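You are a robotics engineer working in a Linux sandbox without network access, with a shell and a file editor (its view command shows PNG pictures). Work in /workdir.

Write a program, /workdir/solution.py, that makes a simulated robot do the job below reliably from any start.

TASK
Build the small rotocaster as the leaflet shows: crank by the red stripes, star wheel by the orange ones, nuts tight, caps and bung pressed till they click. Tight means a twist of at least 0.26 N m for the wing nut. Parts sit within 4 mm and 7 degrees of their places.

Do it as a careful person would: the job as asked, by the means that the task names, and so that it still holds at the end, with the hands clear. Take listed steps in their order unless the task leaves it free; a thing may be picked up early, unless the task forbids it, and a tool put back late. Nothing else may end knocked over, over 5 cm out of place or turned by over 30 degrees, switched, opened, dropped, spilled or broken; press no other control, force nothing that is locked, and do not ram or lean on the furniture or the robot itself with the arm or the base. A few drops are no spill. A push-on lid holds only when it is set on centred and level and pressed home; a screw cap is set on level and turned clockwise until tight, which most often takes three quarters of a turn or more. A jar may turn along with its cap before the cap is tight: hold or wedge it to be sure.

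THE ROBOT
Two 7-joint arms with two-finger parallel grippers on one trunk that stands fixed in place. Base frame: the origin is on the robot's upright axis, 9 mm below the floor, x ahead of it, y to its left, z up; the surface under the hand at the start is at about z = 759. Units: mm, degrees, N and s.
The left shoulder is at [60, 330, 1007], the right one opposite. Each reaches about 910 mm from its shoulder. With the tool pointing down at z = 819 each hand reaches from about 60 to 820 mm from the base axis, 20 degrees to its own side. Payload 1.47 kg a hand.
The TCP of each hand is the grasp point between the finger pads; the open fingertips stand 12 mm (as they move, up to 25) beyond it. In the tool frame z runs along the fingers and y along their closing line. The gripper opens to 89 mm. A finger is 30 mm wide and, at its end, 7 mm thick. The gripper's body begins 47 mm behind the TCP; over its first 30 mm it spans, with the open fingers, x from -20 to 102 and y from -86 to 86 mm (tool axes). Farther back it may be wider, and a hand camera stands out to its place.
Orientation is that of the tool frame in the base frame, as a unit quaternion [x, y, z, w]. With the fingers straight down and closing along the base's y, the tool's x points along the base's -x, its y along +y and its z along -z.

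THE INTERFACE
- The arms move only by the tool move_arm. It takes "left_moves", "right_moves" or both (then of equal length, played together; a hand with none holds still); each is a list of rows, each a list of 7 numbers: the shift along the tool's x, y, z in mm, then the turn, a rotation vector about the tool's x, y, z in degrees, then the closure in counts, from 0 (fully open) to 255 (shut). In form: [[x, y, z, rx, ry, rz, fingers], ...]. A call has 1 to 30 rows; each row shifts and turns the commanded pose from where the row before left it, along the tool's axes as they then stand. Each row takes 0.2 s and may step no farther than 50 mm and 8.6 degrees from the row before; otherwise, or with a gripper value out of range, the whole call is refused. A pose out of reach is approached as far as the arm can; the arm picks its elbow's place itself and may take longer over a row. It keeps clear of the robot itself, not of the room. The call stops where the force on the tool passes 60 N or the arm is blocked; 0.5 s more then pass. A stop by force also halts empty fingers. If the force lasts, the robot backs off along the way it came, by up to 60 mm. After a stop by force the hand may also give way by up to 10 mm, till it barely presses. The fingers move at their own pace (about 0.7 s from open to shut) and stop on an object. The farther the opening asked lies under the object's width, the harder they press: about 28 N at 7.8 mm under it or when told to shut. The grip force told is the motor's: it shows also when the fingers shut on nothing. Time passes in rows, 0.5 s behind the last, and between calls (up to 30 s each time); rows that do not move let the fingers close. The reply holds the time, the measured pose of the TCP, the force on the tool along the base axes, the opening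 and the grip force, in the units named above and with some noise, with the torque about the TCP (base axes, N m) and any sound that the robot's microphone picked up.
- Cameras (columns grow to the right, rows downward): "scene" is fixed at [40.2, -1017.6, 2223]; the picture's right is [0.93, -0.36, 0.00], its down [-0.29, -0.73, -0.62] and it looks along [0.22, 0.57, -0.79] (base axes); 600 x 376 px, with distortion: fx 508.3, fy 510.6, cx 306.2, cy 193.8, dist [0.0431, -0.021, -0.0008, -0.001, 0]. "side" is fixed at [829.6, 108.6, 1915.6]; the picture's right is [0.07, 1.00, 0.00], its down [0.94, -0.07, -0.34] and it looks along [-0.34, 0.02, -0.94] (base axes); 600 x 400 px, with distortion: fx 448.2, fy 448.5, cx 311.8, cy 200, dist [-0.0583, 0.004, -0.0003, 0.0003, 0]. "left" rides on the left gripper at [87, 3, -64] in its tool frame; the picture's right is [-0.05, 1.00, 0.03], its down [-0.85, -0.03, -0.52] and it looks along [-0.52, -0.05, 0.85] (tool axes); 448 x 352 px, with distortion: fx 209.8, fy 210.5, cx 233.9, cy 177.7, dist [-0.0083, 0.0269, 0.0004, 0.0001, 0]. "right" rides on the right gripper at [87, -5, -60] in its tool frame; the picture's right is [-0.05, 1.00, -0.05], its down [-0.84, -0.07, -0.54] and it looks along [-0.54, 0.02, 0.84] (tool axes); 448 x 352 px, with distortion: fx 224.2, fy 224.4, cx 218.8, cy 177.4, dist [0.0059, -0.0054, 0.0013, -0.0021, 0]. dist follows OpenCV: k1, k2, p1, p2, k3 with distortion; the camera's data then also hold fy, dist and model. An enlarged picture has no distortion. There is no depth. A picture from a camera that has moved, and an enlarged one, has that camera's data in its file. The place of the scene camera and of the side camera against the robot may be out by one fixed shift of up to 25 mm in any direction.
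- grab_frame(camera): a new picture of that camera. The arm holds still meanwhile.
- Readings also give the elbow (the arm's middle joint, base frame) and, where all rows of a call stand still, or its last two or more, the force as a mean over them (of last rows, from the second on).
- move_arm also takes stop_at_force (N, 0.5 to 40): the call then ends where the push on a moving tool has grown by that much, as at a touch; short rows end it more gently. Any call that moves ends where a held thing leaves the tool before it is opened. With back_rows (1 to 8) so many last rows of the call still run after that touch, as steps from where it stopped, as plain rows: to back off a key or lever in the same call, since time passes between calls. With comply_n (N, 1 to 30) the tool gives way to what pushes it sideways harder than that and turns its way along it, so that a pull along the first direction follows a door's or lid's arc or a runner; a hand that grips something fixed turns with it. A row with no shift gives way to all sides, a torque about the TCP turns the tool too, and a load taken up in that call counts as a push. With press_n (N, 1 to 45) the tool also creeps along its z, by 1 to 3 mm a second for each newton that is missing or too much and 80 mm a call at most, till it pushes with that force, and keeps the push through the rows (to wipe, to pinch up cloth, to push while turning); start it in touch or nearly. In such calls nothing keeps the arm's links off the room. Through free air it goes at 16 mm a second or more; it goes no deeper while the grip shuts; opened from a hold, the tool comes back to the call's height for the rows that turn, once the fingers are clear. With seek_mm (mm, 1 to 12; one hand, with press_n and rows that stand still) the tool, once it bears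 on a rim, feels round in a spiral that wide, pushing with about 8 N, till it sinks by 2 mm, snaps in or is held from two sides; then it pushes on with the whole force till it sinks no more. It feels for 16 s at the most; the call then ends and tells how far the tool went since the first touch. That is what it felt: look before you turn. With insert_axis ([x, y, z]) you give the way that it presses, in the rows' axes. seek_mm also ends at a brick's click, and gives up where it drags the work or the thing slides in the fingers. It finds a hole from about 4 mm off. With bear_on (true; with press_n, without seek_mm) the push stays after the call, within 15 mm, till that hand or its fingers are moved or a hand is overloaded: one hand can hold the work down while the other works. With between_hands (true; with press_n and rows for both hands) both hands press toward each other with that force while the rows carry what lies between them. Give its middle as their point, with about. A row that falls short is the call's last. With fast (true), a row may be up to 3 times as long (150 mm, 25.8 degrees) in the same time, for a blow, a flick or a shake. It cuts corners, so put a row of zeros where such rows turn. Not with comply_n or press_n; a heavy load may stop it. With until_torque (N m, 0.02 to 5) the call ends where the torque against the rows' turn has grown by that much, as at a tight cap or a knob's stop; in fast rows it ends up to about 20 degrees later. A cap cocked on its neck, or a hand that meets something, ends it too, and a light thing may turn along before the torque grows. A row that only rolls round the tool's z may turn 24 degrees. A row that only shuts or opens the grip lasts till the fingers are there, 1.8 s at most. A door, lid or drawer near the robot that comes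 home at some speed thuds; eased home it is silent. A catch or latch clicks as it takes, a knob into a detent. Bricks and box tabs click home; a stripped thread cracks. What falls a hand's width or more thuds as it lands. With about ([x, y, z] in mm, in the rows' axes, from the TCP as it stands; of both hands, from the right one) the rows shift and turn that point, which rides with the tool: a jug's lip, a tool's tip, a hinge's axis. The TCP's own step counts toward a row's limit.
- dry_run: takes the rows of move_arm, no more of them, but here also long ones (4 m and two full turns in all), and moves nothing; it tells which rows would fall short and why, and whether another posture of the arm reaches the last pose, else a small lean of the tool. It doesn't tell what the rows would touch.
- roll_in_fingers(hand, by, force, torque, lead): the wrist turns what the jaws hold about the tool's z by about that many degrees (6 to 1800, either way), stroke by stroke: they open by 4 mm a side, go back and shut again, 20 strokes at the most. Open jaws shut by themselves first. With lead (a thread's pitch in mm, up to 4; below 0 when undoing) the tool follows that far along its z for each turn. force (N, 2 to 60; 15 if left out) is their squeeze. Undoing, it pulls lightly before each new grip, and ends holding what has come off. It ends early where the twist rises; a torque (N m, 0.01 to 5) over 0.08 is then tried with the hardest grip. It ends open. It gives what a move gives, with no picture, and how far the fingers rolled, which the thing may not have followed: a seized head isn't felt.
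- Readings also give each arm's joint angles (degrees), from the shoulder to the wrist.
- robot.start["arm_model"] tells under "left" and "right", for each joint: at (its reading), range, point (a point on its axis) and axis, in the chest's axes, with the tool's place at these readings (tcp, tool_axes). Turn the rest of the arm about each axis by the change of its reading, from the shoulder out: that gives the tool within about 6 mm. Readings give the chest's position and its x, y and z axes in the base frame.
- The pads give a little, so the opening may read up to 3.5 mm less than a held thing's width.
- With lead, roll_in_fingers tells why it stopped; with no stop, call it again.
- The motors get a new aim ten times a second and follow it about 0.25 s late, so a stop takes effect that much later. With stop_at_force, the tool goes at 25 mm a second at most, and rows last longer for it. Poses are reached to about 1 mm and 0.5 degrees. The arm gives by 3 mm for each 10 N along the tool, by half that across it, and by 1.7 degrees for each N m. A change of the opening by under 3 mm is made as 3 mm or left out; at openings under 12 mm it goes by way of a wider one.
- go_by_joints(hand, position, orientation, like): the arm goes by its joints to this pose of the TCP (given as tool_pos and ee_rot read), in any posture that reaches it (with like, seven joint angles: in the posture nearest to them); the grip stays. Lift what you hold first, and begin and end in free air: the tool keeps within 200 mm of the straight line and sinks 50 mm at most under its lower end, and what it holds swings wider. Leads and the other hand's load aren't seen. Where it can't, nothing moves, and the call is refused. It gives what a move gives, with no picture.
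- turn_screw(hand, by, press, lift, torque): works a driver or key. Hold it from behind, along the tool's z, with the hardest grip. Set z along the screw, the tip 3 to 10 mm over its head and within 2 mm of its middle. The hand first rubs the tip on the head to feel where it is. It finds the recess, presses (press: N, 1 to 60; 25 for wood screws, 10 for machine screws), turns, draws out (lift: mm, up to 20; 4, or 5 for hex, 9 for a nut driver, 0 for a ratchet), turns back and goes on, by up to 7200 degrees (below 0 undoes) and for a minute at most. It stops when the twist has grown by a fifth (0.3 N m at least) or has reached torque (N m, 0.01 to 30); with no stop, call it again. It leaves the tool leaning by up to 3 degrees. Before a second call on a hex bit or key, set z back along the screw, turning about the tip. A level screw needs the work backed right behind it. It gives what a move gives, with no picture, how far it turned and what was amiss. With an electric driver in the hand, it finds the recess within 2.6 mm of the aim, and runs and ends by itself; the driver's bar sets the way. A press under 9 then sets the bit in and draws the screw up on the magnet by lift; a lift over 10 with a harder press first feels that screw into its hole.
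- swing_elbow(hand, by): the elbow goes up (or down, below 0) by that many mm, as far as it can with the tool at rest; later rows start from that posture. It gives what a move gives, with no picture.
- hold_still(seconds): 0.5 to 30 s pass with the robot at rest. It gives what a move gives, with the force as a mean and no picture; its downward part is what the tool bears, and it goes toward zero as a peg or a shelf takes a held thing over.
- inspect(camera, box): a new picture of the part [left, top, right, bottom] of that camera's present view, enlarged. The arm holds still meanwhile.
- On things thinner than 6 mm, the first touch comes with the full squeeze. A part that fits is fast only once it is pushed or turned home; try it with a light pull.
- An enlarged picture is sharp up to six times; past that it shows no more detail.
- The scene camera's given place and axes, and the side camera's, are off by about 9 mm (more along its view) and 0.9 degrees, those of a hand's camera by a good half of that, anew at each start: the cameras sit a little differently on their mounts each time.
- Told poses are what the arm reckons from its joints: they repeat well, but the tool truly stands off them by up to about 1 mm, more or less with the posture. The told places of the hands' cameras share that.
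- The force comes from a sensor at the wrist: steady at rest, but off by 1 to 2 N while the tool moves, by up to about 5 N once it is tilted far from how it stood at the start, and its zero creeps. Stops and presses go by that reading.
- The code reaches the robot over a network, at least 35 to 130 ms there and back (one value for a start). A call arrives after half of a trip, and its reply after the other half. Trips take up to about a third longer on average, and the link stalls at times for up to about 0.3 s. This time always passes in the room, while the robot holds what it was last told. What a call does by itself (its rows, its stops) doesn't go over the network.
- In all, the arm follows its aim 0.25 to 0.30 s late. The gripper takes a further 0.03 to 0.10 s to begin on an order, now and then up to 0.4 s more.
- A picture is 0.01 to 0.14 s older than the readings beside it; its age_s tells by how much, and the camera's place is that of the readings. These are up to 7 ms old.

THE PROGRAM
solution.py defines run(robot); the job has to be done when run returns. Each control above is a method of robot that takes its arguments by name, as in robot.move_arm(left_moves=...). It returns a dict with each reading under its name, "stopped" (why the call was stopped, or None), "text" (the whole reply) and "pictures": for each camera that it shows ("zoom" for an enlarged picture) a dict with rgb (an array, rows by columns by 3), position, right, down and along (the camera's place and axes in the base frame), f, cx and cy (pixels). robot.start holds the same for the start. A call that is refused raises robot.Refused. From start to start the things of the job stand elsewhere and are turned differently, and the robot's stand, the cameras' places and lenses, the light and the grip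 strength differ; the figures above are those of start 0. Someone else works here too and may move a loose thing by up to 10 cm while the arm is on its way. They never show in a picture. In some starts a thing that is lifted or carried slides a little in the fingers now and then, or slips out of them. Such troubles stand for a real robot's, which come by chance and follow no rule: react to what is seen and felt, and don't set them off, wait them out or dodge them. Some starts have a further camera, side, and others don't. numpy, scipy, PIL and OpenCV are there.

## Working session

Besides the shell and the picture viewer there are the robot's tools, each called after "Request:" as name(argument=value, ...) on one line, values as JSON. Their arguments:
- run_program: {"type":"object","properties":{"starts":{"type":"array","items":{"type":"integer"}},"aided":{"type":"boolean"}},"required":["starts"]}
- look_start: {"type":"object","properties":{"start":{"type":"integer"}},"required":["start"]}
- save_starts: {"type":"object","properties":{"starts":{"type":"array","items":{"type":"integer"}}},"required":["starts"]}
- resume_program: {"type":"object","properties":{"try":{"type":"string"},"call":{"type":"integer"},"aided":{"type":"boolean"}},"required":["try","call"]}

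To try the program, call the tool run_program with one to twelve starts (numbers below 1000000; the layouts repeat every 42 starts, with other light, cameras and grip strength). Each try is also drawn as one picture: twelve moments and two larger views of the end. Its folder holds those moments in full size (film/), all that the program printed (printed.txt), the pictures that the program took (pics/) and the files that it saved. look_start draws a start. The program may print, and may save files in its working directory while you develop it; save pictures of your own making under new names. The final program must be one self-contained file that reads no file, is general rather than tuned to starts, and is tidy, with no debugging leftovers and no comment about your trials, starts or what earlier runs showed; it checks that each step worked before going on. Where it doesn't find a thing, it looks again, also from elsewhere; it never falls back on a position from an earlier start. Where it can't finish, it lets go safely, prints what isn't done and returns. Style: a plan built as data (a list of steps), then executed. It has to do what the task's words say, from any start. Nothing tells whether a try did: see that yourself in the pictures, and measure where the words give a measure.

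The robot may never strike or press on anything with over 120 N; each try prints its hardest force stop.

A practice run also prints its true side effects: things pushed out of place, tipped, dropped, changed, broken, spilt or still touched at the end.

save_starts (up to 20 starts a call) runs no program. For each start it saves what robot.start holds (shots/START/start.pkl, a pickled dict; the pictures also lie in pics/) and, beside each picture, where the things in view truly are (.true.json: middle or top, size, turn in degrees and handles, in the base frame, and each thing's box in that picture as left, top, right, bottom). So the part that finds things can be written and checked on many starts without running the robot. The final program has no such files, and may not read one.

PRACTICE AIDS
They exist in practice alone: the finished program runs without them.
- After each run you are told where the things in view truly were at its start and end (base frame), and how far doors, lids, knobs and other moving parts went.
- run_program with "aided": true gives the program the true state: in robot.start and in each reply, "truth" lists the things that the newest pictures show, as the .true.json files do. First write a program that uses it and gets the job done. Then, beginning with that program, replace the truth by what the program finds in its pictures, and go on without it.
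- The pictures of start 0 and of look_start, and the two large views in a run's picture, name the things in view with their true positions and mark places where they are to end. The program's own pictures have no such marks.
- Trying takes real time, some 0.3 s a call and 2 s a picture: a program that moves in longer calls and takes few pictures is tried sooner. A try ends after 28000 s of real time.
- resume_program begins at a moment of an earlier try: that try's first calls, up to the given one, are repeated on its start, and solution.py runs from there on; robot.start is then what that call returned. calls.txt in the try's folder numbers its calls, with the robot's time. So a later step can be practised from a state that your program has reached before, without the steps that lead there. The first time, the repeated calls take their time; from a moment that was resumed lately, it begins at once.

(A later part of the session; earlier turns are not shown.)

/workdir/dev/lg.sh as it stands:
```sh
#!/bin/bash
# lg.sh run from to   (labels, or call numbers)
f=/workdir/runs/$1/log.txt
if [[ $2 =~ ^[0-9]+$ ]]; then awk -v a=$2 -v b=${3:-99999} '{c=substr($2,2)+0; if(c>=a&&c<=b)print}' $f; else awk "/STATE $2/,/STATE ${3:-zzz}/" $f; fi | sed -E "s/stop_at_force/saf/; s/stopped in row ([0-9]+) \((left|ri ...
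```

Request:
run_program(starts=[133,127,131,137,138,139,141,143,144,145,108,114])

```text
start 133: the program ran to its end; ended at 2067 s after 1246 calls; force stops 0; side effects: none; picture: runs/044_start133/film.png
truly, at the start (base frame, mm): caster base board middle [583.0, 183.0, 763.0], turned 11.0 degrees; upright middle [666.0, -42.0, 817.0], turned -160.0 degrees; frame rest middle [352.0, 672.0, 799.0], turned 1.0 degrees; upright middle [685.0, -95.0, 817.0], turned -160.0 degrees; frame rest middle [355.0, 301.0, 799.0], turned 0.0 degrees; striker peg middle [587.0, 49.0, 765.0], turned 47.0 degrees; outer frame middle [553.0, 626.0, 756.0], turned -86.0 degrees; inner frame middle [347.0, 456.0, 776.0], turned 98.0 degrees; star wheel middle [704.0, -149.0, 780.0], turned 110.0 degrees; crank middle [525.0, -408.0, 752.0], turned 66.0 degrees; lower mould half middle [380.0, -44.0, 756.0], turned -153.0 degrees; upper mould half middle [475.0, -118.0, 754.0], turned 6.0 degrees; clamp batten middle [421.0, -251.0, 748.0], turned -118.0 degrees; blue bearing cap middle [534.0, -4.0, 750.0], turned -162.0 degrees; blue bearing cap middle [602.0, -224.0, 750.0], turned 61.0 degrees; black bearing cap middle [334.0, -155.0, 750.0], turned 30.0 degrees
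truly, at the end (base frame, mm): caster base board middle [582.0, 185.0, 763.0], turned 11.0 degrees; upright middle [702.0, 208.0, 818.0], turned 101.0 degrees; frame rest middle [594.0, 122.0, 807.0], turned 10.0 degrees; upright middle [462.0, 161.0, 818.0], turned 101.0 degrees; frame rest middle [571.0, 247.0, 807.0], turned 11.0 degrees; striker peg middle [602.0, 188.0, 772.0], turned 68.0 degrees; outer frame middle [591.0, 187.0, 876.0], turned 11.0 degrees; inner frame middle [583.0, 176.0, 895.0], turned 11.0 degrees; star wheel middle [600.0, 92.0, 880.0], turned -169.0 degrees; crank middle [743.0, 191.0, 878.0], turned 11.0 degrees; lower mould half middle [581.0, 186.0, 881.0], turned 11.0 degrees; upper mould half middle [581.0, 185.0, 900.0], turned 11.0 degrees; clamp batten middle [581.0, 185.0, 915.0], turned 11.0 degrees; blue bearing cap middle [462.0, 161.0, 887.0], turned 101.0 degrees; blue bearing cap middle [702.0, 208.0, 887.0], turned -79.0 degrees; black bearing cap middle [596.0, 113.0, 887.0], turned -168.0 degrees
c426 plain-side upright's cap: the upright isn't where it was
c1140 first wing nut: the fingers missed the nut's wings
c1150 first wing nut: the fingers missed the nut's wings
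c1161 first wing nut: the fingers missed the nut's wings
c1174 first wing nut: the fingers missed the nut's wings
c1184 first wing nut: the fingers missed the nut's wings
c1197 first wing nut: the fingers missed the nut's wings
c1210 first wing nut: the fingers missed the nut's wings
c1220 first wing nut: the fingers missed the nut's wings
c1233 first wing nut: the fingers missed the nut's wings
c1243 first wing nut: the fingers missed the nut's wings
c1246 Not done: first wing nut, bung, crank, star wheel
c1246 real 2592 cpu 226 pics 187

start 127: the program ran to its end; ended at 1746 s after 1066 calls; force stops 0; side effects: none; picture: runs/044_start127/film.png
truly, at the start (base frame, mm): caster base board middle [493.0, 49.0, 780.0], turned -176.0 degrees; upright middle [761.0, -223.0, 842.0], turned 167.0 degrees; frame rest middle [283.0, 529.0, 821.0], turned -141.0 degrees; upright middle [747.0, -286.0, 842.0], turned 167.0 degrees; frame rest middle [384.0, 608.0, 821.0], turned 81.0 degrees; striker peg middle [276.0, -259.0, 782.0], turned -90.0 degrees; outer frame middle [629.0, 454.0, 772.0], turned -178.0 degrees; inner frame middle [355.0, 375.0, 794.0], turned 16.0 degrees; star wheel middle [733.0, -350.0, 800.0], turned 77.0 degrees; crank middle [433.0, -187.0, 767.0], turned -134.0 degrees; lower mould half middle [478.0, -514.0, 772.0], turned 158.0 degrees; upper mould half middle [659.0, -547.0, 769.0], turned 8.0 degrees; clamp batten middle [371.0, -364.0, 763.0], turned -169.0 degrees; black bearing cap middle [562.0, -234.0, 768.0], turned -59.0 degrees; black bearing cap middle [335.0, -277.0, 765.0], turned 166.0 degrees; blue bearing cap middle [627.0, -267.0, 765.0], turned -7.0 degrees
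truly, at the end (base frame, mm): caster base board middle [494.0, 49.0, 780.0], turned -176.0 degrees; upright middle [633.0, 58.0, 843.0], turned -86.0 degrees; frame rest middle [498.0, -24.0, 831.0], turned -176.0 degrees; upright middle [354.0, 40.0, 843.0], turned -87.0 degrees; frame rest middle [490.0, 122.0, 831.0], turned -176.0 degrees; striker peg middle [470.0, 48.0, 790.0], turned 36.0 degrees; outer frame middle [484.0, 49.0, 910.0], turned -176.0 degrees; inner frame middle [494.0, 62.0, 932.0], turned -177.0 degrees; star wheel middle [488.0, 157.0, 913.0], turned -176.0 degrees; crank middle [311.0, 66.0, 911.0], turned -177.0 degrees; lower mould half middle [494.0, 51.0, 915.0], turned -176.0 degrees; upper mould half middle [494.0, 51.0, 936.0], turned 4.0 degrees; clamp batten middle [494.0, 52.0, 954.0], turned -177.0 degrees; black bearing cap middle [354.0, 40.0, 922.0], turned -87.0 degrees; black bearing cap middle [633.0, 58.0, 922.0], turned 92.0 degrees; blue bearing cap middle [500.0, -34.0, 922.0], turned -177.0 degrees
c1066 The rotocaster is built.
c1066 real 2200 cpu 161 pics 166

start 131: the program ran to its end; ended at 1955 s after 1233 calls; force stops 1, the hardest at 61 N; side effects: none; picture: runs/044_start131/film.png
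truly, at the start (base frame, mm): caster base board middle [527.0, 69.0, 774.0], turned -103.0 degrees; upright middle [705.0, -199.0, 830.0], turned -178.0 degrees; frame rest middle [360.0, 587.0, 811.0], turned 93.0 degrees; upright middle [708.0, -257.0, 830.0], turned -178.0 degrees; frame rest middle [462.0, 592.0, 811.0], turned 164.0 degrees; striker peg middle [467.0, -423.0, 776.0], turned -9.0 degrees; outer frame middle [763.0, 518.0, 767.0], turned 110.0 degrees; inner frame middle [377.0, 336.0, 787.0], turned -126.0 degrees; star wheel middle [710.0, -316.0, 792.0], turned 92.0 degrees; crank middle [290.0, -422.0, 762.0], turned -116.0 degrees; lower mould half middle [358.0, -497.0, 766.0], turned -64.0 degrees; upper mould half middle [521.0, -328.0, 764.0], turned 61.0 degrees; clamp batten middle [333.0, -306.0, 758.0], turned -1.0 degrees; blue bearing cap middle [430.0, -280.0, 760.0], turned 109.0 degrees; blue bearing cap middle [340.0, -120.0, 760.0], turned 102.0 degrees; black bearing cap middle [476.0, -216.0, 760.0], turned -51.0 degrees
truly, at the end (base frame, mm): caster base board middle [528.0, 69.0, 774.0], turned -103.0 degrees; upright middle [557.0, 191.0, 831.0], turned 167.0 degrees; frame rest middle [464.0, 84.0, 819.0], turned -103.0 degrees; upright middle [499.0, -54.0, 831.0], turned -13.0 degrees; frame rest middle [592.0, 54.0, 819.0], turned -104.0 degrees; striker peg middle [523.0, 47.0, 783.0], turned -17.0 degrees; outer frame middle [526.0, 60.0, 890.0], turned -103.0 degrees; inner frame middle [519.0, 72.0, 910.0], turned -103.0 degrees; star wheel middle [436.0, 92.0, 894.0], turned 76.0 degrees; crank middle [465.0, -85.0, 892.0], turned -103.0 degrees; lower mould half middle [530.0, 70.0, 896.0], turned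 77.0 degrees; upper mould half middle [530.0, 70.0, 914.0], turned -104.0 degrees; clamp batten middle [530.0, 70.0, 930.0], turned -104.0 degrees; blue bearing cap middle [499.0, -54.0, 901.0], turned 165.0 degrees; blue bearing cap middle [557.0, 191.0, 901.0], turned -13.0 degrees; black bearing cap middle [602.0, 52.0, 901.0], turned 76.0 degrees
c77 peg: the peg has slipped out of the fingers
c528 orange-side frame cap: the black cap doesn't sit in its place
c1233 The rotocaster is built.
c1233 real 2398 cpu 176 pics 190

start 137: the program ran to its end; ended at 1740 s after 1083 calls; force stops 1, the hardest at 60 N; side effects: none; picture: runs/044_start137/film.png
truly, at the start (base frame, mm): caster base board middle [496.0, 43.0, 776.0], turned 168.0 degrees; upright middle [657.0, -297.0, 836.0], turned -157.0 degrees; frame rest middle [597.0, 473.0, 815.0], turned 131.0 degrees; upright middle [682.0, -355.0, 836.0], turned -157.0 degrees; frame rest middle [451.0, 535.0, 815.0], turned 109.0 degrees; striker peg middle [350.0, -419.0, 778.0], turned -48.0 degrees; outer frame middle [782.0, 416.0, 768.0], turned -124.0 degrees; inner frame middle [404.0, 327.0, 789.0], turned -42.0 degrees; star wheel middle [800.0, -409.0, 776.0], turned 164.0 degrees; crank middle [484.0, -509.0, 762.0], turned 15.0 degrees; lower mould half middle [570.0, -597.0, 767.0], turned 16.0 degrees; upper mould half middle [510.0, -154.0, 764.0], turned -25.0 degrees; clamp batten middle [311.0, -213.0, 758.0], turned -94.0 degrees; blue bearing cap middle [514.0, -350.0, 760.0], turned 83.0 degrees; blue bearing cap middle [800.0, -539.0, 760.0], turned 84.0 degrees; black bearing cap middle [576.0, -404.0, 760.0], turned 6.0 degrees
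truly, at the end (base frame, mm): caster base board middle [496.0, 43.0, 776.0], turned 168.0 degrees; upright middle [362.0, 70.0, 837.0], turned -102.0 degrees; frame rest middle [510.0, 113.0, 825.0], turned 169.0 degrees; upright middle [630.0, 16.0, 837.0], turned -101.0 degrees; frame rest middle [481.0, -27.0, 825.0], turned 168.0 degrees; outer frame middle [486.0, 45.0, 902.0], turned 169.0 degrees; inner frame middle [499.0, 54.0, 924.0], turned 168.0 degrees; star wheel middle [518.0, 146.0, 906.0], turned 169.0 degrees; crank middle [327.0, 105.0, 904.0], turned 169.0 degrees; lower mould half middle [497.0, 44.0, 908.0], turned 169.0 degrees; upper mould half middle [497.0, 44.0, 928.0], turned 169.0 degrees; clamp batten middle [497.0, 44.0, 945.0], turned -11.0 degrees; blue bearing cap middle [362.0, 70.0, 914.0], turned 78.0 degrees; blue bearing cap middle [630.0, 16.0, 914.0], turned 78.0 degrees; black bearing cap middle [481.0, -38.0, 914.0], turned 168.0 degrees; black bearing cap middle [513.0, 123.0, 914.0], turned 169.0 degrees
c1083 The rotocaster is built.
c1083 real 2125 cpu 151 pics 168

start 138: the program ran to its end; ended at 2022 s after 1191 calls; force stops 0; side effects: none; picture: runs/044_start138/film.png
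truly, at the start (base frame, mm): caster base board middle [543.0, -115.0, 763.0], turned 53.0 degrees; upright middle [699.0, -402.0, 821.0], turned 157.0 degrees; frame rest middle [363.0, 376.0, 801.0], turned 57.0 degrees; upright middle [675.0, -458.0, 821.0], turned 157.0 degrees; frame rest middle [527.0, 489.0, 801.0], turned 9.0 degrees; striker peg middle [286.0, -272.0, 765.0], turned 30.0 degrees; outer frame middle [862.0, 297.0, 755.0], turned -145.0 degrees; inner frame middle [557.0, 266.0, 776.0], turned -108.0 degrees; star wheel middle [730.0, -559.0, 763.0], turned -73.0 degrees; crank middle [315.0, -619.0, 750.0], turned 37.0 degrees; lower mould half middle [391.0, -570.0, 755.0], turned 46.0 degrees; upper mould half middle [461.0, -383.0, 752.0], turned 87.0 degrees; clamp batten middle [392.0, -375.0, 746.0], turned -83.0 degrees; black bearing cap middle [541.0, -406.0, 748.0], turned -92.0 degrees; black bearing cap middle [574.0, -432.0, 751.0], turned -107.0 degrees; blue bearing cap middle [484.0, -517.0, 748.0], turned -105.0 degrees
truly, at the end (base frame, mm): caster base board middle [543.0, -115.0, 763.0], turned 53.0 degrees; upright middle [622.0, -9.0, 822.0], turned -37.0 degrees; frame rest middle [489.0, -73.0, 810.0], turned 53.0 degrees; upright middle [464.0, -220.0, 822.0], turned 143.0 degrees; frame rest middle [598.0, -156.0, 810.0], turned -127.0 degrees; striker peg middle [556.0, -97.0, 772.0], turned -77.0 degrees; outer frame middle [549.0, -107.0, 885.0], turned 53.0 degrees; inner frame middle [550.0, -121.0, 905.0], turned 53.0 degrees; star wheel middle [622.0, -175.0, 888.0], turned 53.0 degrees; crank middle [667.0, 6.0, 887.0], turned 53.0 degrees; lower mould half middle [543.0, -115.0, 890.0], turned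 53.0 degrees; upper mould half middle [543.0, -115.0, 910.0], turned -127.0 degrees; clamp batten middle [543.0, -114.0, 926.0], turned -127.0 degrees; black bearing cap middle [464.0, -220.0, 896.0], turned 144.0 degrees; black bearing cap middle [622.0, -9.0, 896.0], turned -37.0 degrees; blue bearing cap middle [480.0, -68.0, 896.0], turned 53.0 degrees
c290 inner frame: the inner frame has slipped out of the fingers
c690 upper mould: the upper mould has slipped out of the fingers
c754 batten: the batten has slipped out of the fingers
c1178 The rotocaster is built.
c1178 real 2493 cpu 245 pics 192

start 139: the program ran to its end; ended at 1873 s after 1145 calls; force stops 1, the hardest at 60 N; side effects: none; picture: runs/044_start139/film.png
truly, at the start (base frame, mm): caster base board middle [621.0, 60.0, 769.0], turned 95.0 degrees; upright middle [762.0, -288.0, 829.0], turned -7.0 degrees; frame rest middle [500.0, 333.0, 808.0], turned -151.0 degrees; upright middle [754.0, -349.0, 829.0], turned 173.0 degrees; frame rest middle [352.0, 511.0, 808.0], turned -26.0 degrees; striker peg middle [374.0, -531.0, 771.0], turned -136.0 degrees; outer frame middle [794.0, 411.0, 761.0], turned 31.0 degrees; inner frame middle [358.0, 325.0, 783.0], turned -179.0 degrees; star wheel middle [602.0, -386.0, 769.0], turned -32.0 degrees; crank middle [479.0, -431.0, 756.0], turned -162.0 degrees; lower mould half middle [388.0, -397.0, 761.0], turned 93.0 degrees; upper mould half middle [541.0, -530.0, 758.0], turned 70.0 degrees; clamp batten middle [389.0, -130.0, 752.0], turned 41.0 degrees; black bearing cap middle [633.0, -471.0, 754.0], turned 77.0 degrees; black bearing cap middle [466.0, -257.0, 754.0], turned -50.0 degrees; blue bearing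 cap middle [559.0, -422.0, 757.0], turned -91.0 degrees
truly, at the end (base frame, mm): caster base board middle [621.0, 60.0, 769.0], turned 95.0 degrees; upright middle [610.0, 194.0, 830.0], turned 5.0 degrees; frame rest middle [692.0, 66.0, 818.0], turned 95.0 degrees; upright middle [633.0, -75.0, 830.0], turned -175.0 degrees; frame rest middle [552.0, 54.0, 818.0], turned -85.0 degrees; striker peg middle [620.0, 83.0, 779.0], turned -58.0 degrees; outer frame middle [621.0, 69.0, 894.0], turned 95.0 degrees; inner frame middle [634.0, 59.0, 915.0], turned 95.0 degrees; star wheel middle [725.0, 67.0, 898.0], turned 95.0 degrees; crank middle [634.0, 236.0, 896.0], turned 95.0 degrees; lower mould half middle [623.0, 58.0, 899.0], turned -85.0 degrees; upper mould half middle [624.0, 58.0, 920.0], turned -85.0 degrees; clamp batten middle [623.0, 59.0, 936.0], turned 95.0 degrees; black bearing cap middle [610.0, 194.0, 906.0], turned 5.0 degrees; black bearing cap middle [633.0, -75.0, 906.0], turned -175.0 degrees; blue bearing cap middle [703.0, 65.0, 906.0], turned -85.0 degrees
c562 plain-side frame cap: the blue cap didn't click
c1145 The rotocaster is built.
c1145 real 2338 cpu 214 pics 180

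start 141: the program ran to its end; ended at 1872 s after 1155 calls; force stops 0; side effects: none; picture: runs/044_start141/film.png
truly, at the start (base frame, mm): caster base board middle [539.0, -41.0, 778.0], turned -173.0 degrees; upright middle [704.0, -262.0, 839.0], turned -168.0 degrees; frame rest middle [352.0, 432.0, 818.0], turned -16.0 degrees; upright middle [717.0, -325.0, 839.0], turned -168.0 degrees; frame rest middle [453.0, 538.0, 818.0], turned -142.0 degrees; striker peg middle [455.0, -192.0, 780.0], turned 136.0 degrees; outer frame middle [780.0, 340.0, 770.0], turned 11.0 degrees; inner frame middle [357.0, 255.0, 792.0], turned -72.0 degrees; star wheel middle [641.0, -391.0, 778.0], turned 0.0 degrees; crank middle [451.0, -584.0, 765.0], turned -90.0 degrees; lower mould half middle [691.0, -581.0, 769.0], turned 73.0 degrees; upper mould half middle [464.0, -392.0, 767.0], turned -54.0 degrees; clamp batten middle [325.0, -134.0, 760.0], turned 96.0 degrees; black bearing cap middle [329.0, -360.0, 763.0], turned -141.0 degrees; black bearing cap middle [551.0, -224.0, 763.0], turned -120.0 degrees; blue bearing cap middle [467.0, -306.0, 763.0], turned -176.0 degrees
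truly, at the end (base frame, mm): caster base board middle [539.0, -41.0, 778.0], turned -173.0 degrees; upright middle [402.0, -58.0, 840.0], turned -83.0 degrees; frame rest middle [548.0, -113.0, 827.0], turned 7.0 degrees; upright middle [676.0, -24.0, 840.0], turned -83.0 degrees; frame rest middle [530.0, 31.0, 827.0], turned -173.0 degrees; striker peg middle [515.0, -44.0, 787.0], turned -119.0 degrees; outer frame middle [529.0, -42.0, 905.0], turned -173.0 degrees; inner frame middle [539.0, -29.0, 927.0], turned -173.0 degrees; star wheel middle [527.0, 64.0, 909.0], turned -173.0 degrees; crank middle [358.0, -35.0, 907.0], turned -173.0 degrees; lower mould half middle [539.0, -39.0, 911.0], turned -173.0 degrees; upper mould half middle [539.0, -39.0, 932.0], turned 7.0 degrees; clamp batten middle [539.0, -39.0, 948.0], turned -173.0 degrees; black bearing cap middle [676.0, -24.0, 917.0], turned 98.0 degrees; black bearing cap middle [402.0, -58.0, 917.0], turned 97.0 degrees; blue bearing cap middle [530.0, 41.0, 917.0], turned 8.0 degrees
c1151 The rotocaster is built.
c1151 real 2259 cpu 201 pics 171

start 143: the program ran to its end; ended at 1814 s after 1127 calls; force stops 0; side effects: none; picture: runs/044_start143/film.png
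truly, at the start (base frame, mm): caster base board middle [603.0, -72.0, 773.0], turned -5.0 degrees; upright middle [742.0, -258.0, 830.0], turned -167.0 degrees; frame rest middle [486.0, 505.0, 810.0], turned -100.0 degrees; upright middle [755.0, -316.0, 830.0], turned -167.0 degrees; frame rest middle [314.0, 436.0, 810.0], turned 60.0 degrees; striker peg middle [490.0, -666.0, 775.0], turned -164.0 degrees; outer frame middle [663.0, 307.0, 766.0], turned -85.0 degrees; inner frame middle [446.0, 275.0, 786.0], turned -178.0 degrees; star wheel middle [700.0, -487.0, 773.0], turned -82.0 degrees; crank middle [378.0, -624.0, 761.0], turned 38.0 degrees; lower mould half middle [516.0, -573.0, 765.0], turned -63.0 degrees; upper mould half middle [539.0, -408.0, 763.0], turned -153.0 degrees; clamp batten middle [360.0, -55.0, 757.0], turned -139.0 degrees; blue bearing cap middle [639.0, -469.0, 759.0], turned -70.0 degrees; blue bearing cap middle [603.0, -268.0, 759.0], turned 150.0 degrees; black bearing cap middle [650.0, -549.0, 759.0], turned -37.0 degrees
truly, at the end (base frame, mm): caster base board middle [603.0, -72.0, 773.0], turned -5.0 degrees; upright middle [475.0, -61.0, 831.0], turned 85.0 degrees; frame rest middle [597.0, -139.0, 819.0], turned -5.0 degrees; upright middle [731.0, -83.0, 831.0], turned -95.0 degrees; frame rest middle [609.0, -5.0, 819.0], turned -5.0 degrees; outer frame middle [614.0, -73.0, 892.0], turned -5.0 degrees; inner frame middle [603.0, -81.0, 912.0], turned -5.0 degrees; star wheel middle [596.0, -168.0, 895.0], turned -5.0 degrees; crank middle [769.0, -112.0, 894.0], turned -5.0 degrees; lower mould half middle [605.0, -71.0, 897.0], turned -5.0 degrees; upper mould half middle [605.0, -71.0, 916.0],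 turned -5.0 degrees; clamp batten middle [605.0, -71.0, 932.0], turned 175.0 degrees; blue bearing cap middle [731.0, -83.0, 903.0], turned 85.0 degrees; blue bearing cap middle [475.0, -61.0, 903.0], turned 85.0 degrees; black bearing cap middle [598.0, -149.0, 903.0], turned 175.0 degrees; black bearing cap middle [611.0, 4.0, 903.0], turned -4.0 degrees
c502 plain-side frame cap: the black cap isn't where it was
c524 plain-side frame cap: no black cap lies so that it can be taken
c1127 The rotocaster is built.
c1127 real 2179 cpu 177 pics 183

start 144: the program ran to its end; ended at 1755 s after 1075 calls; force stops 0; side effects: none; picture: runs/044_start144/film.png
truly, at the start (base frame, mm): caster base board middle [534.0, -38.0, 773.0], turned -91.0 degrees; upright middle [746.0, -306.0, 835.0], turned 176.0 degrees; frame rest middle [367.0, 429.0, 814.0], turned -60.0 degrees; upright middle [741.0, -371.0, 835.0], turned 176.0 degrees; frame rest middle [512.0, 434.0, 814.0], turned -149.0 degrees; striker peg middle [292.0, -554.0, 775.0], turned -42.0 degrees; outer frame middle [724.0, 431.0, 765.0], turned 147.0 degrees; inner frame middle [439.0, 269.0, 787.0], turned 4.0 degrees; star wheel middle [601.0, -427.0, 773.0], turned 126.0 degrees; crank middle [387.0, -657.0, 759.0], turned 96.0 degrees; lower mould half middle [385.0, -518.0, 764.0], turned -66.0 degrees; upper mould half middle [440.0, -397.0, 761.0], turned -150.0 degrees; clamp batten middle [298.0, -190.0, 755.0], turned 127.0 degrees; blue bearing cap middle [602.0, -345.0, 757.0], turned 16.0 degrees; blue bearing cap middle [288.0, -319.0, 757.0], turned -132.0 degrees; black bearing cap middle [599.0, -280.0, 760.0], turned -70.0 degrees
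truly, at the end (base frame, mm): caster base board middle [534.0, -38.0, 773.0], turned -91.0 degrees; upright middle [532.0, -178.0, 836.0], turned 179.0 degrees; frame rest middle [608.0, -39.0, 823.0], turned 89.0 degrees; upright middle [535.0, 103.0, 836.0], turned 179.0 degrees; frame rest middle [461.0, -37.0, 823.0], turned -91.0 degrees; striker peg middle [533.0, -62.0, 782.0], turned -135.0 degrees; outer frame middle [534.0, -49.0, 903.0], turned -91.0 degrees; inner frame middle [524.0, -37.0, 925.0], turned -91.0 degrees; star wheel middle [428.0, -36.0, 906.0], turned -91.0 degrees; crank middle [504.0, -221.0, 905.0], turned -91.0 degrees; lower mould half middle [535.0, -38.0, 908.0], turned 90.0 degrees; upper mould half middle [535.0, -38.0, 929.0], turned 89.0 degrees; clamp batten middle [535.0, -38.0, 947.0], turned -90.0 degrees; blue bearing cap middle [532.0, -178.0, 915.0], turned 179.0 degrees; blue bearing cap middle [535.0, 103.0, 915.0], turned 0.0 degrees; black bearing cap middle [450.0, -36.0, 915.0], turned -90.0 degrees
c1075 The rotocaster is built.
c1075 real 2172 cpu 146 pics 166

start 145: the program ran to its end; ended at 1954 s after 1151 calls; force stops 0; side effects: none; picture: runs/044_start145/film.png
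truly, at the start (base frame, mm): caster base board middle [490.0, 44.0, 768.0], turned -82.0 degrees; upright middle [684.0, -152.0, 826.0], turned 178.0 degrees; frame rest middle [370.0, 548.0, 806.0], turned 116.0 degrees; upright middle [682.0, -213.0, 826.0], turned 178.0 degrees; frame rest middle [707.0, 296.0, 806.0], turned -137.0 degrees; striker peg middle [671.0, -495.0, 770.0], turned -104.0 degrees; outer frame middle [807.0, 475.0, 760.0], turned 139.0 degrees; inner frame middle [350.0, 377.0, 781.0], turned 76.0 degrees; star wheel middle [597.0, -311.0, 768.0], turned -134.0 degrees; crank middle [348.0, -471.0, 755.0], turned -52.0 degrees; lower mould half middle [575.0, -489.0, 760.0], turned -102.0 degrees; upper mould half middle [324.0, 40.0, 757.0], turned -61.0 degrees; clamp batten middle [339.0, -280.0, 751.0], turned -67.0 degrees; blue bearing cap middle [325.0, -142.0, 753.0], turned -88.0 degrees; blue bearing cap middle [494.0, -431.0, 753.0], turned -133.0 degrees; black bearing cap middle [335.0, -38.0, 753.0], turned 61.0 degrees
truly, at the end (base frame, mm): caster base board middle [491.0, 44.0, 768.0], turned -82.0 degrees; upright middle [510.0, -86.0, 827.0], turned -172.0 degrees; frame rest middle [423.0, 35.0, 815.0], turned -82.0 degrees; upright middle [472.0, 174.0, 827.0], turned 8.0 degrees; frame rest middle [559.0, 54.0, 815.0], turned 98.0 degrees; striker peg middle [494.0, 22.0, 777.0], turned 137.0 degrees; outer frame middle [492.0, 34.0, 890.0], turned -82.0 degrees; inner frame middle [479.0, 43.0, 910.0], turned -82.0 degrees; star wheel middle [390.0, 30.0, 893.0], turned -82.0 degrees; crank middle [488.0, -129.0, 892.0], turned -82.0 degrees; lower mould half middle [490.0, 44.0, 895.0], turned 98.0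 degrees; upper mould half middle [490.0, 44.0, 915.0], turned 98.0 degrees; clamp batten middle [490.0, 44.0, 931.0], turned 98.0 degrees; blue bearing cap middle [472.0, 174.0, 901.0], turned 8.0 degrees; blue bearing cap middle [510.0, -86.0, 901.0], turned -171.0 degrees; black bearing cap middle [568.0, 56.0, 901.0], turned -81.0 degrees
c1151 The rotocaster is built.
c1151 real 2349 cpu 154 pics 173

start 108: the program ran to its end; ended at 1756 s after 1120 calls; force stops 1, the hardest at 60 N; side effects: none; picture: runs/044_start108/film.png
truly, at the start (base frame, mm): caster base board middle [455.0, 124.0, 777.0], turned -172.0 degrees; upright middle [713.0, -138.0, 832.0], turned -177.0 degrees; frame rest middle [297.0, 594.0, 813.0], turned -156.0 degrees; upright middle [716.0, -195.0, 832.0], turned -177.0 degrees; frame rest middle [497.0, 635.0, 813.0], turned 117.0 degrees; striker peg middle [669.0, -537.0, 779.0], turned 66.0 degrees; outer frame middle [670.0, 485.0, 770.0], turned 69.0 degrees; inner frame middle [409.0, 417.0, 790.0], turned -128.0 degrees; star wheel middle [810.0, -319.0, 777.0], turned 25.0 degrees; crank middle [302.0, -52.0, 766.0], turned 157.0 degrees; lower mould half middle [492.0, -425.0, 770.0], turned -68.0 degrees; upper mould half middle [439.0, -544.0, 767.0], turned -62.0 degrees; clamp batten middle [429.0, -114.0, 762.0], turned -81.0 degrees; blue bearing cap middle [546.0, -220.0, 764.0], turned -100.0 degrees; blue bearing cap middle [415.0, -286.0, 764.0], turned -30.0 degrees; black bearing cap middle [513.0, -284.0, 764.0], turned 127.0 degrees
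truly, at the end (base frame, mm): caster base board middle [455.0, 124.0, 777.0], turned -172.0 degrees; upright middle [578.0, 142.0, 833.0], turned -82.0 degrees; frame rest middle [465.0, 60.0, 822.0], turned -172.0 degrees; upright middle [333.0, 106.0, 833.0], turned -82.0 degrees; frame rest middle [446.0, 189.0, 822.0], turned -172.0 degrees; outer frame middle [447.0, 123.0, 892.0], turned -172.0 degrees; inner frame middle [455.0, 135.0, 911.0], turned -172.0 degrees; star wheel middle [443.0, 218.0, 895.0], turned -172.0 degrees; crank middle [293.0, 126.0, 893.0], turned -172.0 degrees; lower mould half middle [457.0, 126.0, 897.0], turned 8.0 degrees; upper mould half middle [457.0, 126.0, 915.0], turned 8.0 degrees; clamp batten middle [457.0, 125.0, 930.0], turned 8.0 degrees; blue bearing cap middle [333.0, 106.0, 902.0], turned 97.0 degrees; blue bearing cap middle [578.0, 142.0, 902.0], turned -82.0 degrees; black bearing cap middle [446.0, 198.0, 902.0], turned 8.0 degrees; black bearing cap middle [467.0, 51.0, 902.0], turned -172.0 degrees
c1120 The rotocaster is built.
c1120 real 2162 cpu 142 pics 169

start 114: the program ran to its end; ended at 2026 s after 1060 calls; force stops 0; side effects: none; picture: runs/044_start114/film.png
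truly, at the start (base frame, mm): caster base board middle [555.0, 121.0, 775.0], turned 82.0 degrees; upright middle [682.0, -139.0, 837.0], turned -175.0 degrees; frame rest middle [539.0, 774.0, 815.0], turned 15.0 degrees; upright middle [688.0, -203.0, 837.0], turned -175.0 degrees; frame rest middle [550.0, 628.0, 815.0], turned 82.0 degrees; striker peg middle [629.0, -381.0, 777.0], turned 55.0 degrees; outer frame middle [902.0, 512.0, 767.0], turned -57.0 degrees; inner frame middle [516.0, 458.0, 789.0], turned -123.0 degrees; star wheel middle [776.0, -284.0, 775.0], turned 161.0 degrees; crank middle [743.0, -44.0, 761.0], turned -169.0 degrees; lower mould half middle [377.0, -382.0, 766.0], turned 65.0 degrees; upper mould half middle [474.0, -443.0, 764.0], turned 74.0 degrees; clamp batten middle [340.0, -227.0, 757.0], turned 97.0 degrees; blue bearing cap middle [586.0, -265.0, 759.0], turned -112.0 degrees; blue bearing cap middle [450.0, -245.0, 759.0], turned -105.0 degrees; black bearing cap middle [411.0, -90.0, 759.0], turned 111.0 degrees
truly, at the end (base frame, mm): caster base board middle [555.0, 121.0, 775.0], turned 82.0 degrees; upright middle [574.0, 260.0, 838.0], turned 172.0 degrees; frame rest middle [627.0, 110.0, 825.0], turned -98.0 degrees; upright middle [535.0, -17.0, 838.0], turned 172.0 degrees; frame rest middle [483.0, 131.0, 825.0], turned 82.0 degrees; striker peg middle [558.0, 144.0, 784.0], turned 167.0 degrees; outer frame middle [555.0, 132.0, 904.0], turned 82.0 degrees; inner frame middle [564.0, 119.0, 926.0], turned 82.0 degrees; star wheel middle [776.0, -284.0, 775.0], turned 161.0 degrees; crank middle [755.0, -8.0, 761.0], turned -169.0 degrees; lower mould half middle [377.0, -382.0, 766.0], turned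 65.0 degrees; upper mould half middle [474.0, -443.0, 764.0], turned 74.0 degrees; clamp batten middle [340.0, -227.0, 757.0], turned 97.0 degrees; blue bearing cap middle [574.0, 260.0, 916.0], turned -9.0 degrees; blue bearing cap middle [535.0, -17.0, 916.0], turned 173.0 degrees; black bearing cap middle [637.0, 109.0, 916.0], turned 82.0 degrees
c643 crank: no crank lies so that it can be taken
c672 crank: no crank lies so that it can be taken
c687 crank: neither hand can get there
c708 crank: neither hand can get there
c760 crank: neither hand can get there
c866 crank: no crank lies so that it can be taken
c917 crank: no crank lies so that it can be taken
c961 crank: no crank lies so that it can be taken
c1009 crank: no crank lies so that it can be taken
c1057 crank: no crank lies so that it can be taken
c1060 Not done: crank, star wheel, lower mould, upper mould, batten, first wing nut, second wing nut, bung
c1060 real 2011 cpu 482 pics 288
```

```bash
cd /workdir; dev/lg.sh 044_start133 1115 1170 | cut -c1-260
```

```text
[c1117 p166] l {p3} [534.5 176.5 957.1] F [-.6 1.5 3.8] M [-.14 .01 .22] g 3.1
[c1117 p166] TWIST 4.5 1.2 {} False h .34 yaw -62.15 .17 3.1
[c1118 p166] l {p3} [534.7 176.7 957.] F [.4 1.6 2.2] M [-.3 -.02 .25] g 3.1
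[c1118 p166] TWIST 4.5 1.2 {} False h .32 yaw -66.73 .2 3.1
[c1119 p166] l {p3} [534.9 177. 957.1] F [-1.4 2.2 4.6] M [-.15 .09 .31] g 3.1
[c1119 p166] TWIST 4.5 1.2 {} False h .31 yaw -71.02 .26 3.1
[c1120 p166] l {p3} [534.9 176.9 957.1] F [-1.3 2. 4.4] M [-.12 .08 .31] g 3.6
[c1120 p166] TWIST 4.5 1.2 {} False h .3 yaw -75.2 .26 3.6
[c1121 p166] l {p3} [534.8 177. 957.] F [-.1 1.5 3.7] M [-.1 .04 .38] g 3.6
[c1121 p166] TWIST 4.5 1.2 {} False h .29 yaw -79.85 .33 3.6
[c1122 p166] l {p3} [534.8 177. 957.] F [-.1 1.8 4.4] M [-.13 .07 .4] g 3.6
[c1122 p166] TWIST 4.5 1.2 {} False h .27 yaw -84.31 .35 3.6
[c1123 p166] l {p3} [534.8 176.9 957.] F [.7 1.6 2.6] M [-.11 .03 .37] g 3.6
[c1123 p166] TWIST 4.5 1.2 {} False h .26 yaw -88.85 .32 3.6
[c1124 p166] l {p3} [535. 176.9 957.1] F [-.4 1.4 3.1] M [-.15 .09 .49] g 3.6
[c1124 p166] TWIST 4.5 1.2 {} False h .25 yaw -93.07 .44 3.6
[c1124 p166] TWIST 0 8 {} False h .25 yaw -93.07 .44 3.6
[c1129 p167] host inner frame [.1 -.7 .4] [.1 . -.1] sup .91
[c1129 p167] CHECK 1 True [.1 -.4 .4 .3 .1 .]
[c1129 p167] == STATE first wing nut
[c1130 p167] go_b l
[c1131 p168] sight inner frame [1.1 .6 -.] [-. -. -.3] sup .78
[c1132 p169] host inner frame [-.2 -. -.1] [. -. .] sup .94
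[c1132 p169] CHECK 1 True [-.5 -. .2 .3 1.9 .]
[c1140 p169] PRINT first wing nut: the fingers missed the nuts wings
[c1142 p169] (state)
[c1144 p170] sight inner frame [-.6 -.3 .] [. -. -.1] sup .81
[c1145 p171] host inner frame [.2 -. -.3] [-. -. .] sup .92
[c1145 p171] CHECK 1 True [-.7 . -.4 .1 .5 .]
[c1150 p171] PRINT first wing nut: the fingers missed the nuts wings
[c1152 p171] (state)
[c1154 p172] sight inner frame [.3 -.2 .] [. -. -.2] sup .81
[c1155 p173] host inner frame [. -. -.1] [-. -. .] sup .93
[c1155 p173] CHECK 1 True [-.8 . -.2 .9 1.4 -.]
[c1161 p173] PRINT first wing nut: the fingers missed the nuts wings
[c1163 p173] (state)
[c1165 p174] sight inner frame [.1 . -.] [-. -. -.] sup .81
[c1166 p175] host inner frame [. -.1 .] [-. -. .] sup .89
[c1166 p175] CHECK 1 True [-.5 -.1 -.1 -.2 .8 .]
```

```bash
cd /workdir; cat src/hh_finishing.py
```

```text
# ---------------------------------------------------------------------------
# Making parts fast, and checking them
# ---------------------------------------------------------------------------

TIGHT = 0.26  # N m
PITCH, STUD_END = 1.0, 9  # the studs' thread, and how far they stand over the batten
JUST_CLEAR = 1.4  # how far over the batten a nut is run down to
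LEANING = 4  # N, on a nut while it is turned
WINGS_FREE = 50  # the opening at which the fingers pass round a nut's wings


def offset_from_place(thing, host_pose):
    """How a thing is shifted and turned off its place, in the host's axes; a round one's place turns with it."""
    within = inverse(host_pose) @ thing.pose
    if thing.name in ("wing nut", "bung", "peg"):
        thing.place = pose(thing.place[:3, 3], turn(Z * heading(within[:3, 0])))
    return min((twist_between(thing.place, T) for T in alike(thing, within)), key=np.linalg.norm)


def seen_in_place(bench, step, views, proud):
    """Whether the views show the part in its place, or at most `proud` mm short of it; notes where it is if so."""
    thing, host = bench.placed[step.label], bench.placed[step.host]
    screens, spread = bench.screens(thing), np.repeat([1.5, min(80 / thing.shape.radius, 2)], 3)

    def measure(host_pose):
        shift, tilt = offset_from_place(thing, host_pose).reshape(2, 3)
        excused = step.way * np.clip(shift @ step.way, -proud, 0)
        return excused, shift - excused, np.linalg.norm(tilt)

    starts = host.pose @ shifted(thing.place, measure(host.pose)[0]), thing.pose
    fits = [fit(thing.shape, T, views, spread, screens, 5) for T in starts]
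    borne = [support(thing.shape, T, views, screens) for T in fits]
    thing.pose = fits[int(borne[1] > borne[0] + 0.15)]
    excused, shift, tilt = measure(host_in(bench, views, host, thing.place))
    leeway, play = 1.25 if len(views) > 1 else 1, np.array(step.play)
    seen = max(borne) > SEEN and np.linalg.norm(shift) < 4 * leeway and tilt < 5.2 * leeway
    thing.pose = host.pose @ shifted(thing.place, excused + np.clip(shift, -play, play)) if seen else starts[0]
    return seen


def check_closely(bench, step, proud=0):
    """Looks from several sides whether the part sits in its place, and if not, how it lies."""
    thing = bench.placed[step.label]
    views = look_round(bench, thing)
    if views and not seen_in_place(bench, step, views, proud):
        found = examine(bench, thing, views) > CREDIBLE
        lies = thing.pose
        if not (found and seen_in_place(bench, step, views, proud)):
            thing.pose, thing.astray, bench.doubted = lies, not found, True
            bench.unbuild(thing)
            raise Trouble(f"the {thing.name} doesn't sit in its place")


def check(bench, step, proud=0):
    thing = bench.placed[step.label]
    if not seen_in_place(bench, step, [bench.active.look(thing.corners, 1.8)], proud) and not thing.fast:
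        check_closely(bench, step, proud)


def release(bench, step, proud=0):
    if bench.active.load:
        let_go(bench, bench.active)
        check(bench, step, proud)


def reseat(bench, step):
    """Pushes a part home again if it has crept along its axle."""
    thing = bench.placed[step.label]
    release(bench, step)
    for _ in range(3):
        check_closely(bench, step, OVERSHOOT)
        crept, way = -offset_from_place(thing, thing.host.pose)[:3] @ step.way, thing.host.pose[:3, :3] @ step.way
        if crept < FINISHES[step.finish].proud:
            return
        transfer = Planner(bench, thing).transfer([thing.pose], [thing.pose])
        if transfer and take(bench, thing, transfer):
            feel_in(transfer.arm, shifted(transfer.arm.tool, way * crept), way, FINISHES[step.finish].nudge)
            transfer.arm.ease(way)
            let_go(bench, transfer.arm)
            find_host(bench, transfer.arm, thing.host)
    raise Trouble(f"the {thing.name} doesn't stay on its axle")


def press_home(bench, step):
    """Presses on the part with the shut fingers till it clicks."""
    thing = bench.placed[step.label]
    thing.fast |= any("snap" in arm.heard for arm in bench.arms)
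    release(bench, step, 0 if thing.fast else FINISHES[step.finish].proud)
    if thing.fast:
        return
    top = carry(thing.pose, Z * thing.shape.vertices[:, 2].max())
    arm = touch(bench, thing, fingertips_on(thing, top, (0, -10, 10, -20, 20)))
    for force, rock in [(12, 0), (20, 0), (28, 0), (36, 0), (45, 0), (45, 1.5), (45, 3), (53, 0)]:
        if "snap" not in arm.heard:
            arm.press(-Z, force, [shifted(arm.yielded(-Z), rock * aside) for aside in (X, Y, -X, -Y, 0 * Z)])
    arm.ease(-Z)
    arm.move(shifted(arm.aim, Z * 15), stride=5)
    arm.set_gap(60)
    withdraw(bench, arm)
    thing.fast = "snap" in arm.heard
    check(bench, step)
    if not thing.fast:
        bench.unbuild(thing)
        raise Trouble(f"the {thing.name} didn't click")


def nut_height(nut):
    """How far the nut stands above the batten."""
    return (nut.pose - nut.host.pose @ nut.place)[2, 3]


def at_wings(bench, nut, yaw):
    """The tool's pose for holding the nut's wings, turned about as the yaw says."""
    wings = heading(nut.pose[:3, 0])
    return pose(nut.pose[:3, 3] + Z * (13 * bench.scale + tip_reach(3)), tool_axes(yaw + wrap(2 * (wings - yaw)) / 2))


def shut_on_wings(arm):
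    arm.tare()
    if not 1.5 < arm.grip(0) < 5.5:
        raise Trouble("the fingers missed the nut's wings")


def open_from_wings(arm):
    arm.move(arm.tool, stride=3)
    arm.grip(WINGS_FREE)


@contextlib.contextmanager
def holding_nut(bench, step):
    """Has a hand hold the step's nut on its stud, and let go of it afterward."""
    arm, nut = bench.active, bench.placed[step.label]
    if not arm.load:
        arm, T = easiest(bench, [at_wings(bench, nut, yaw) for yaw in (0, 180)], WINGS_FREE, nut)
        arm.set_gap(WINGS_FREE)
        bench.travel(arm, bench.over(arm, T, 35))
        find_host(bench, arm, nut.host)
        check(bench, step, STUD_END)
        T = at_wings(bench, nut, heading(T[:3, 0]))
        arm.settle(shifted(T, Z * 12), Z * 25, -Z)
        if arm.advance(-Z, 12, 5):
            raise Trouble("the fingers met something on their way round the nut")
    try:
        if arm.load:
            arm.press(-Z, LEANING, rest=8)
            nut.pose, arm.load = arm.tool @ arm.hold, None
        else:
            shut_on_wings(arm)
        yield nut
    finally:
        open_from_wings(arm)
    withdraw(bench, arm)
    check(bench, step, STUD_END)


def twist(bench, nut, by, pace, **options):
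    """Turns the nut clockwise, leaning on it lightly, stroke by stroke; True if that was stopped."""
    arm, sense = bench.active, np.sign(by)
    while by * sense > 2:
        room = arm.room_to_roll(sense)
        if room < min(abs(by), 15):
            open_from_wings(arm)
            T = at_wings(bench, nut, heading(arm.tool[:3, 0]))
            arm.move(*[shifted(T, Z) @ pose(R=turn(-Z * sense * back)) for back in (0, 90, 180)])
            arm.move(T @ pose(R=turn(Z * 180)))
            shut_on_wings(arm)
            room += 180
        stroke, centre = min(abs(by), room, 28 * pace), nut.pose[:3, 3]
        turns = np.linspace(0, sense * stroke, int(np.ceil(stroke / pace)) + 1)[1:]
        path = [pose(centre, turn(-Z * a)) @ shifted(arm.aim, -centre) for a in turns]
        stopped = arm.press(-Z, LEANING, path, 2, **options)
        sunk = sense * (room - arm.room_to_roll(sense)) * PITCH / 360
        nut.pose, by = pose(centre - Z * sunk, turn(Z * heading(arm.tool[:3, 0]))), by - turns[-1]
        if stopped:
            return True
    return False


def screw_down(bench, step, torque=-np.inf, back_off=0):
    """Runs the nut down till it is just clear of the batten, and then on till it resists with this torque.

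    If it has met the batten, it is turned back by `back_off` degrees.
    """
    with holding_nut(bench, step) as nut:
        arm, gently = bench.active, True
        met = nut_height(nut) > JUST_CLEAR + 1 and all(
            twist(bench, nut, 360 * (nut_height(nut) - JUST_CLEAR) / PITCH, 8, until_torque=0.25) for _ in range(3))
        if nut_height(nut) > JUST_CLEAR + 2.5:
            raise Trouble("the nut doesn't run down its stud")
        for count in itertools.count():
            if arm.twist >= torque:
                break
            if count > 90 or nut_height(nut) < -3:
                raise Trouble("the nut doesn't get tight")
            stopped = twist(bench, nut, 4.5, 1.2) if gently else twist(bench, nut, 36, 3, until_torque=0.15)
            gently = stopped or arm.twist > 0.08
        nut.fast |= torque > TIGHT
        if met or torque > 0:
            twist(bench, nut, -back_off, 8)


# How a part is made fast, how hard it is nudged into its place before, and how proud of that it may stand then.
# One nut alone tips the batten: so the first is only run down, and the second backed off from its first touch,
# before they are tightened in turn.
Finish = collections.namedtuple("Finish", "action nudge proud")
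FINISHES = {"set": Finish(release, 7, 2), "push": Finish(release, 6, 2.5), "reseat": Finish(reseat, 5, 2.6),
            "click": Finish(press_home, 6, 3.8), "plug": Finish(press_home, 8, 7),
            "run down": Finish(functools.partial(screw_down, back_off=720), 4, 8),
            "touch down": Finish(functools.partial(screw_down, torque=0.45 * TIGHT, back_off=80), 4, 8),
            "tighten": Finish(functools.partial(screw_down, torque=1.5 * TIGHT), 4, 8)}
```

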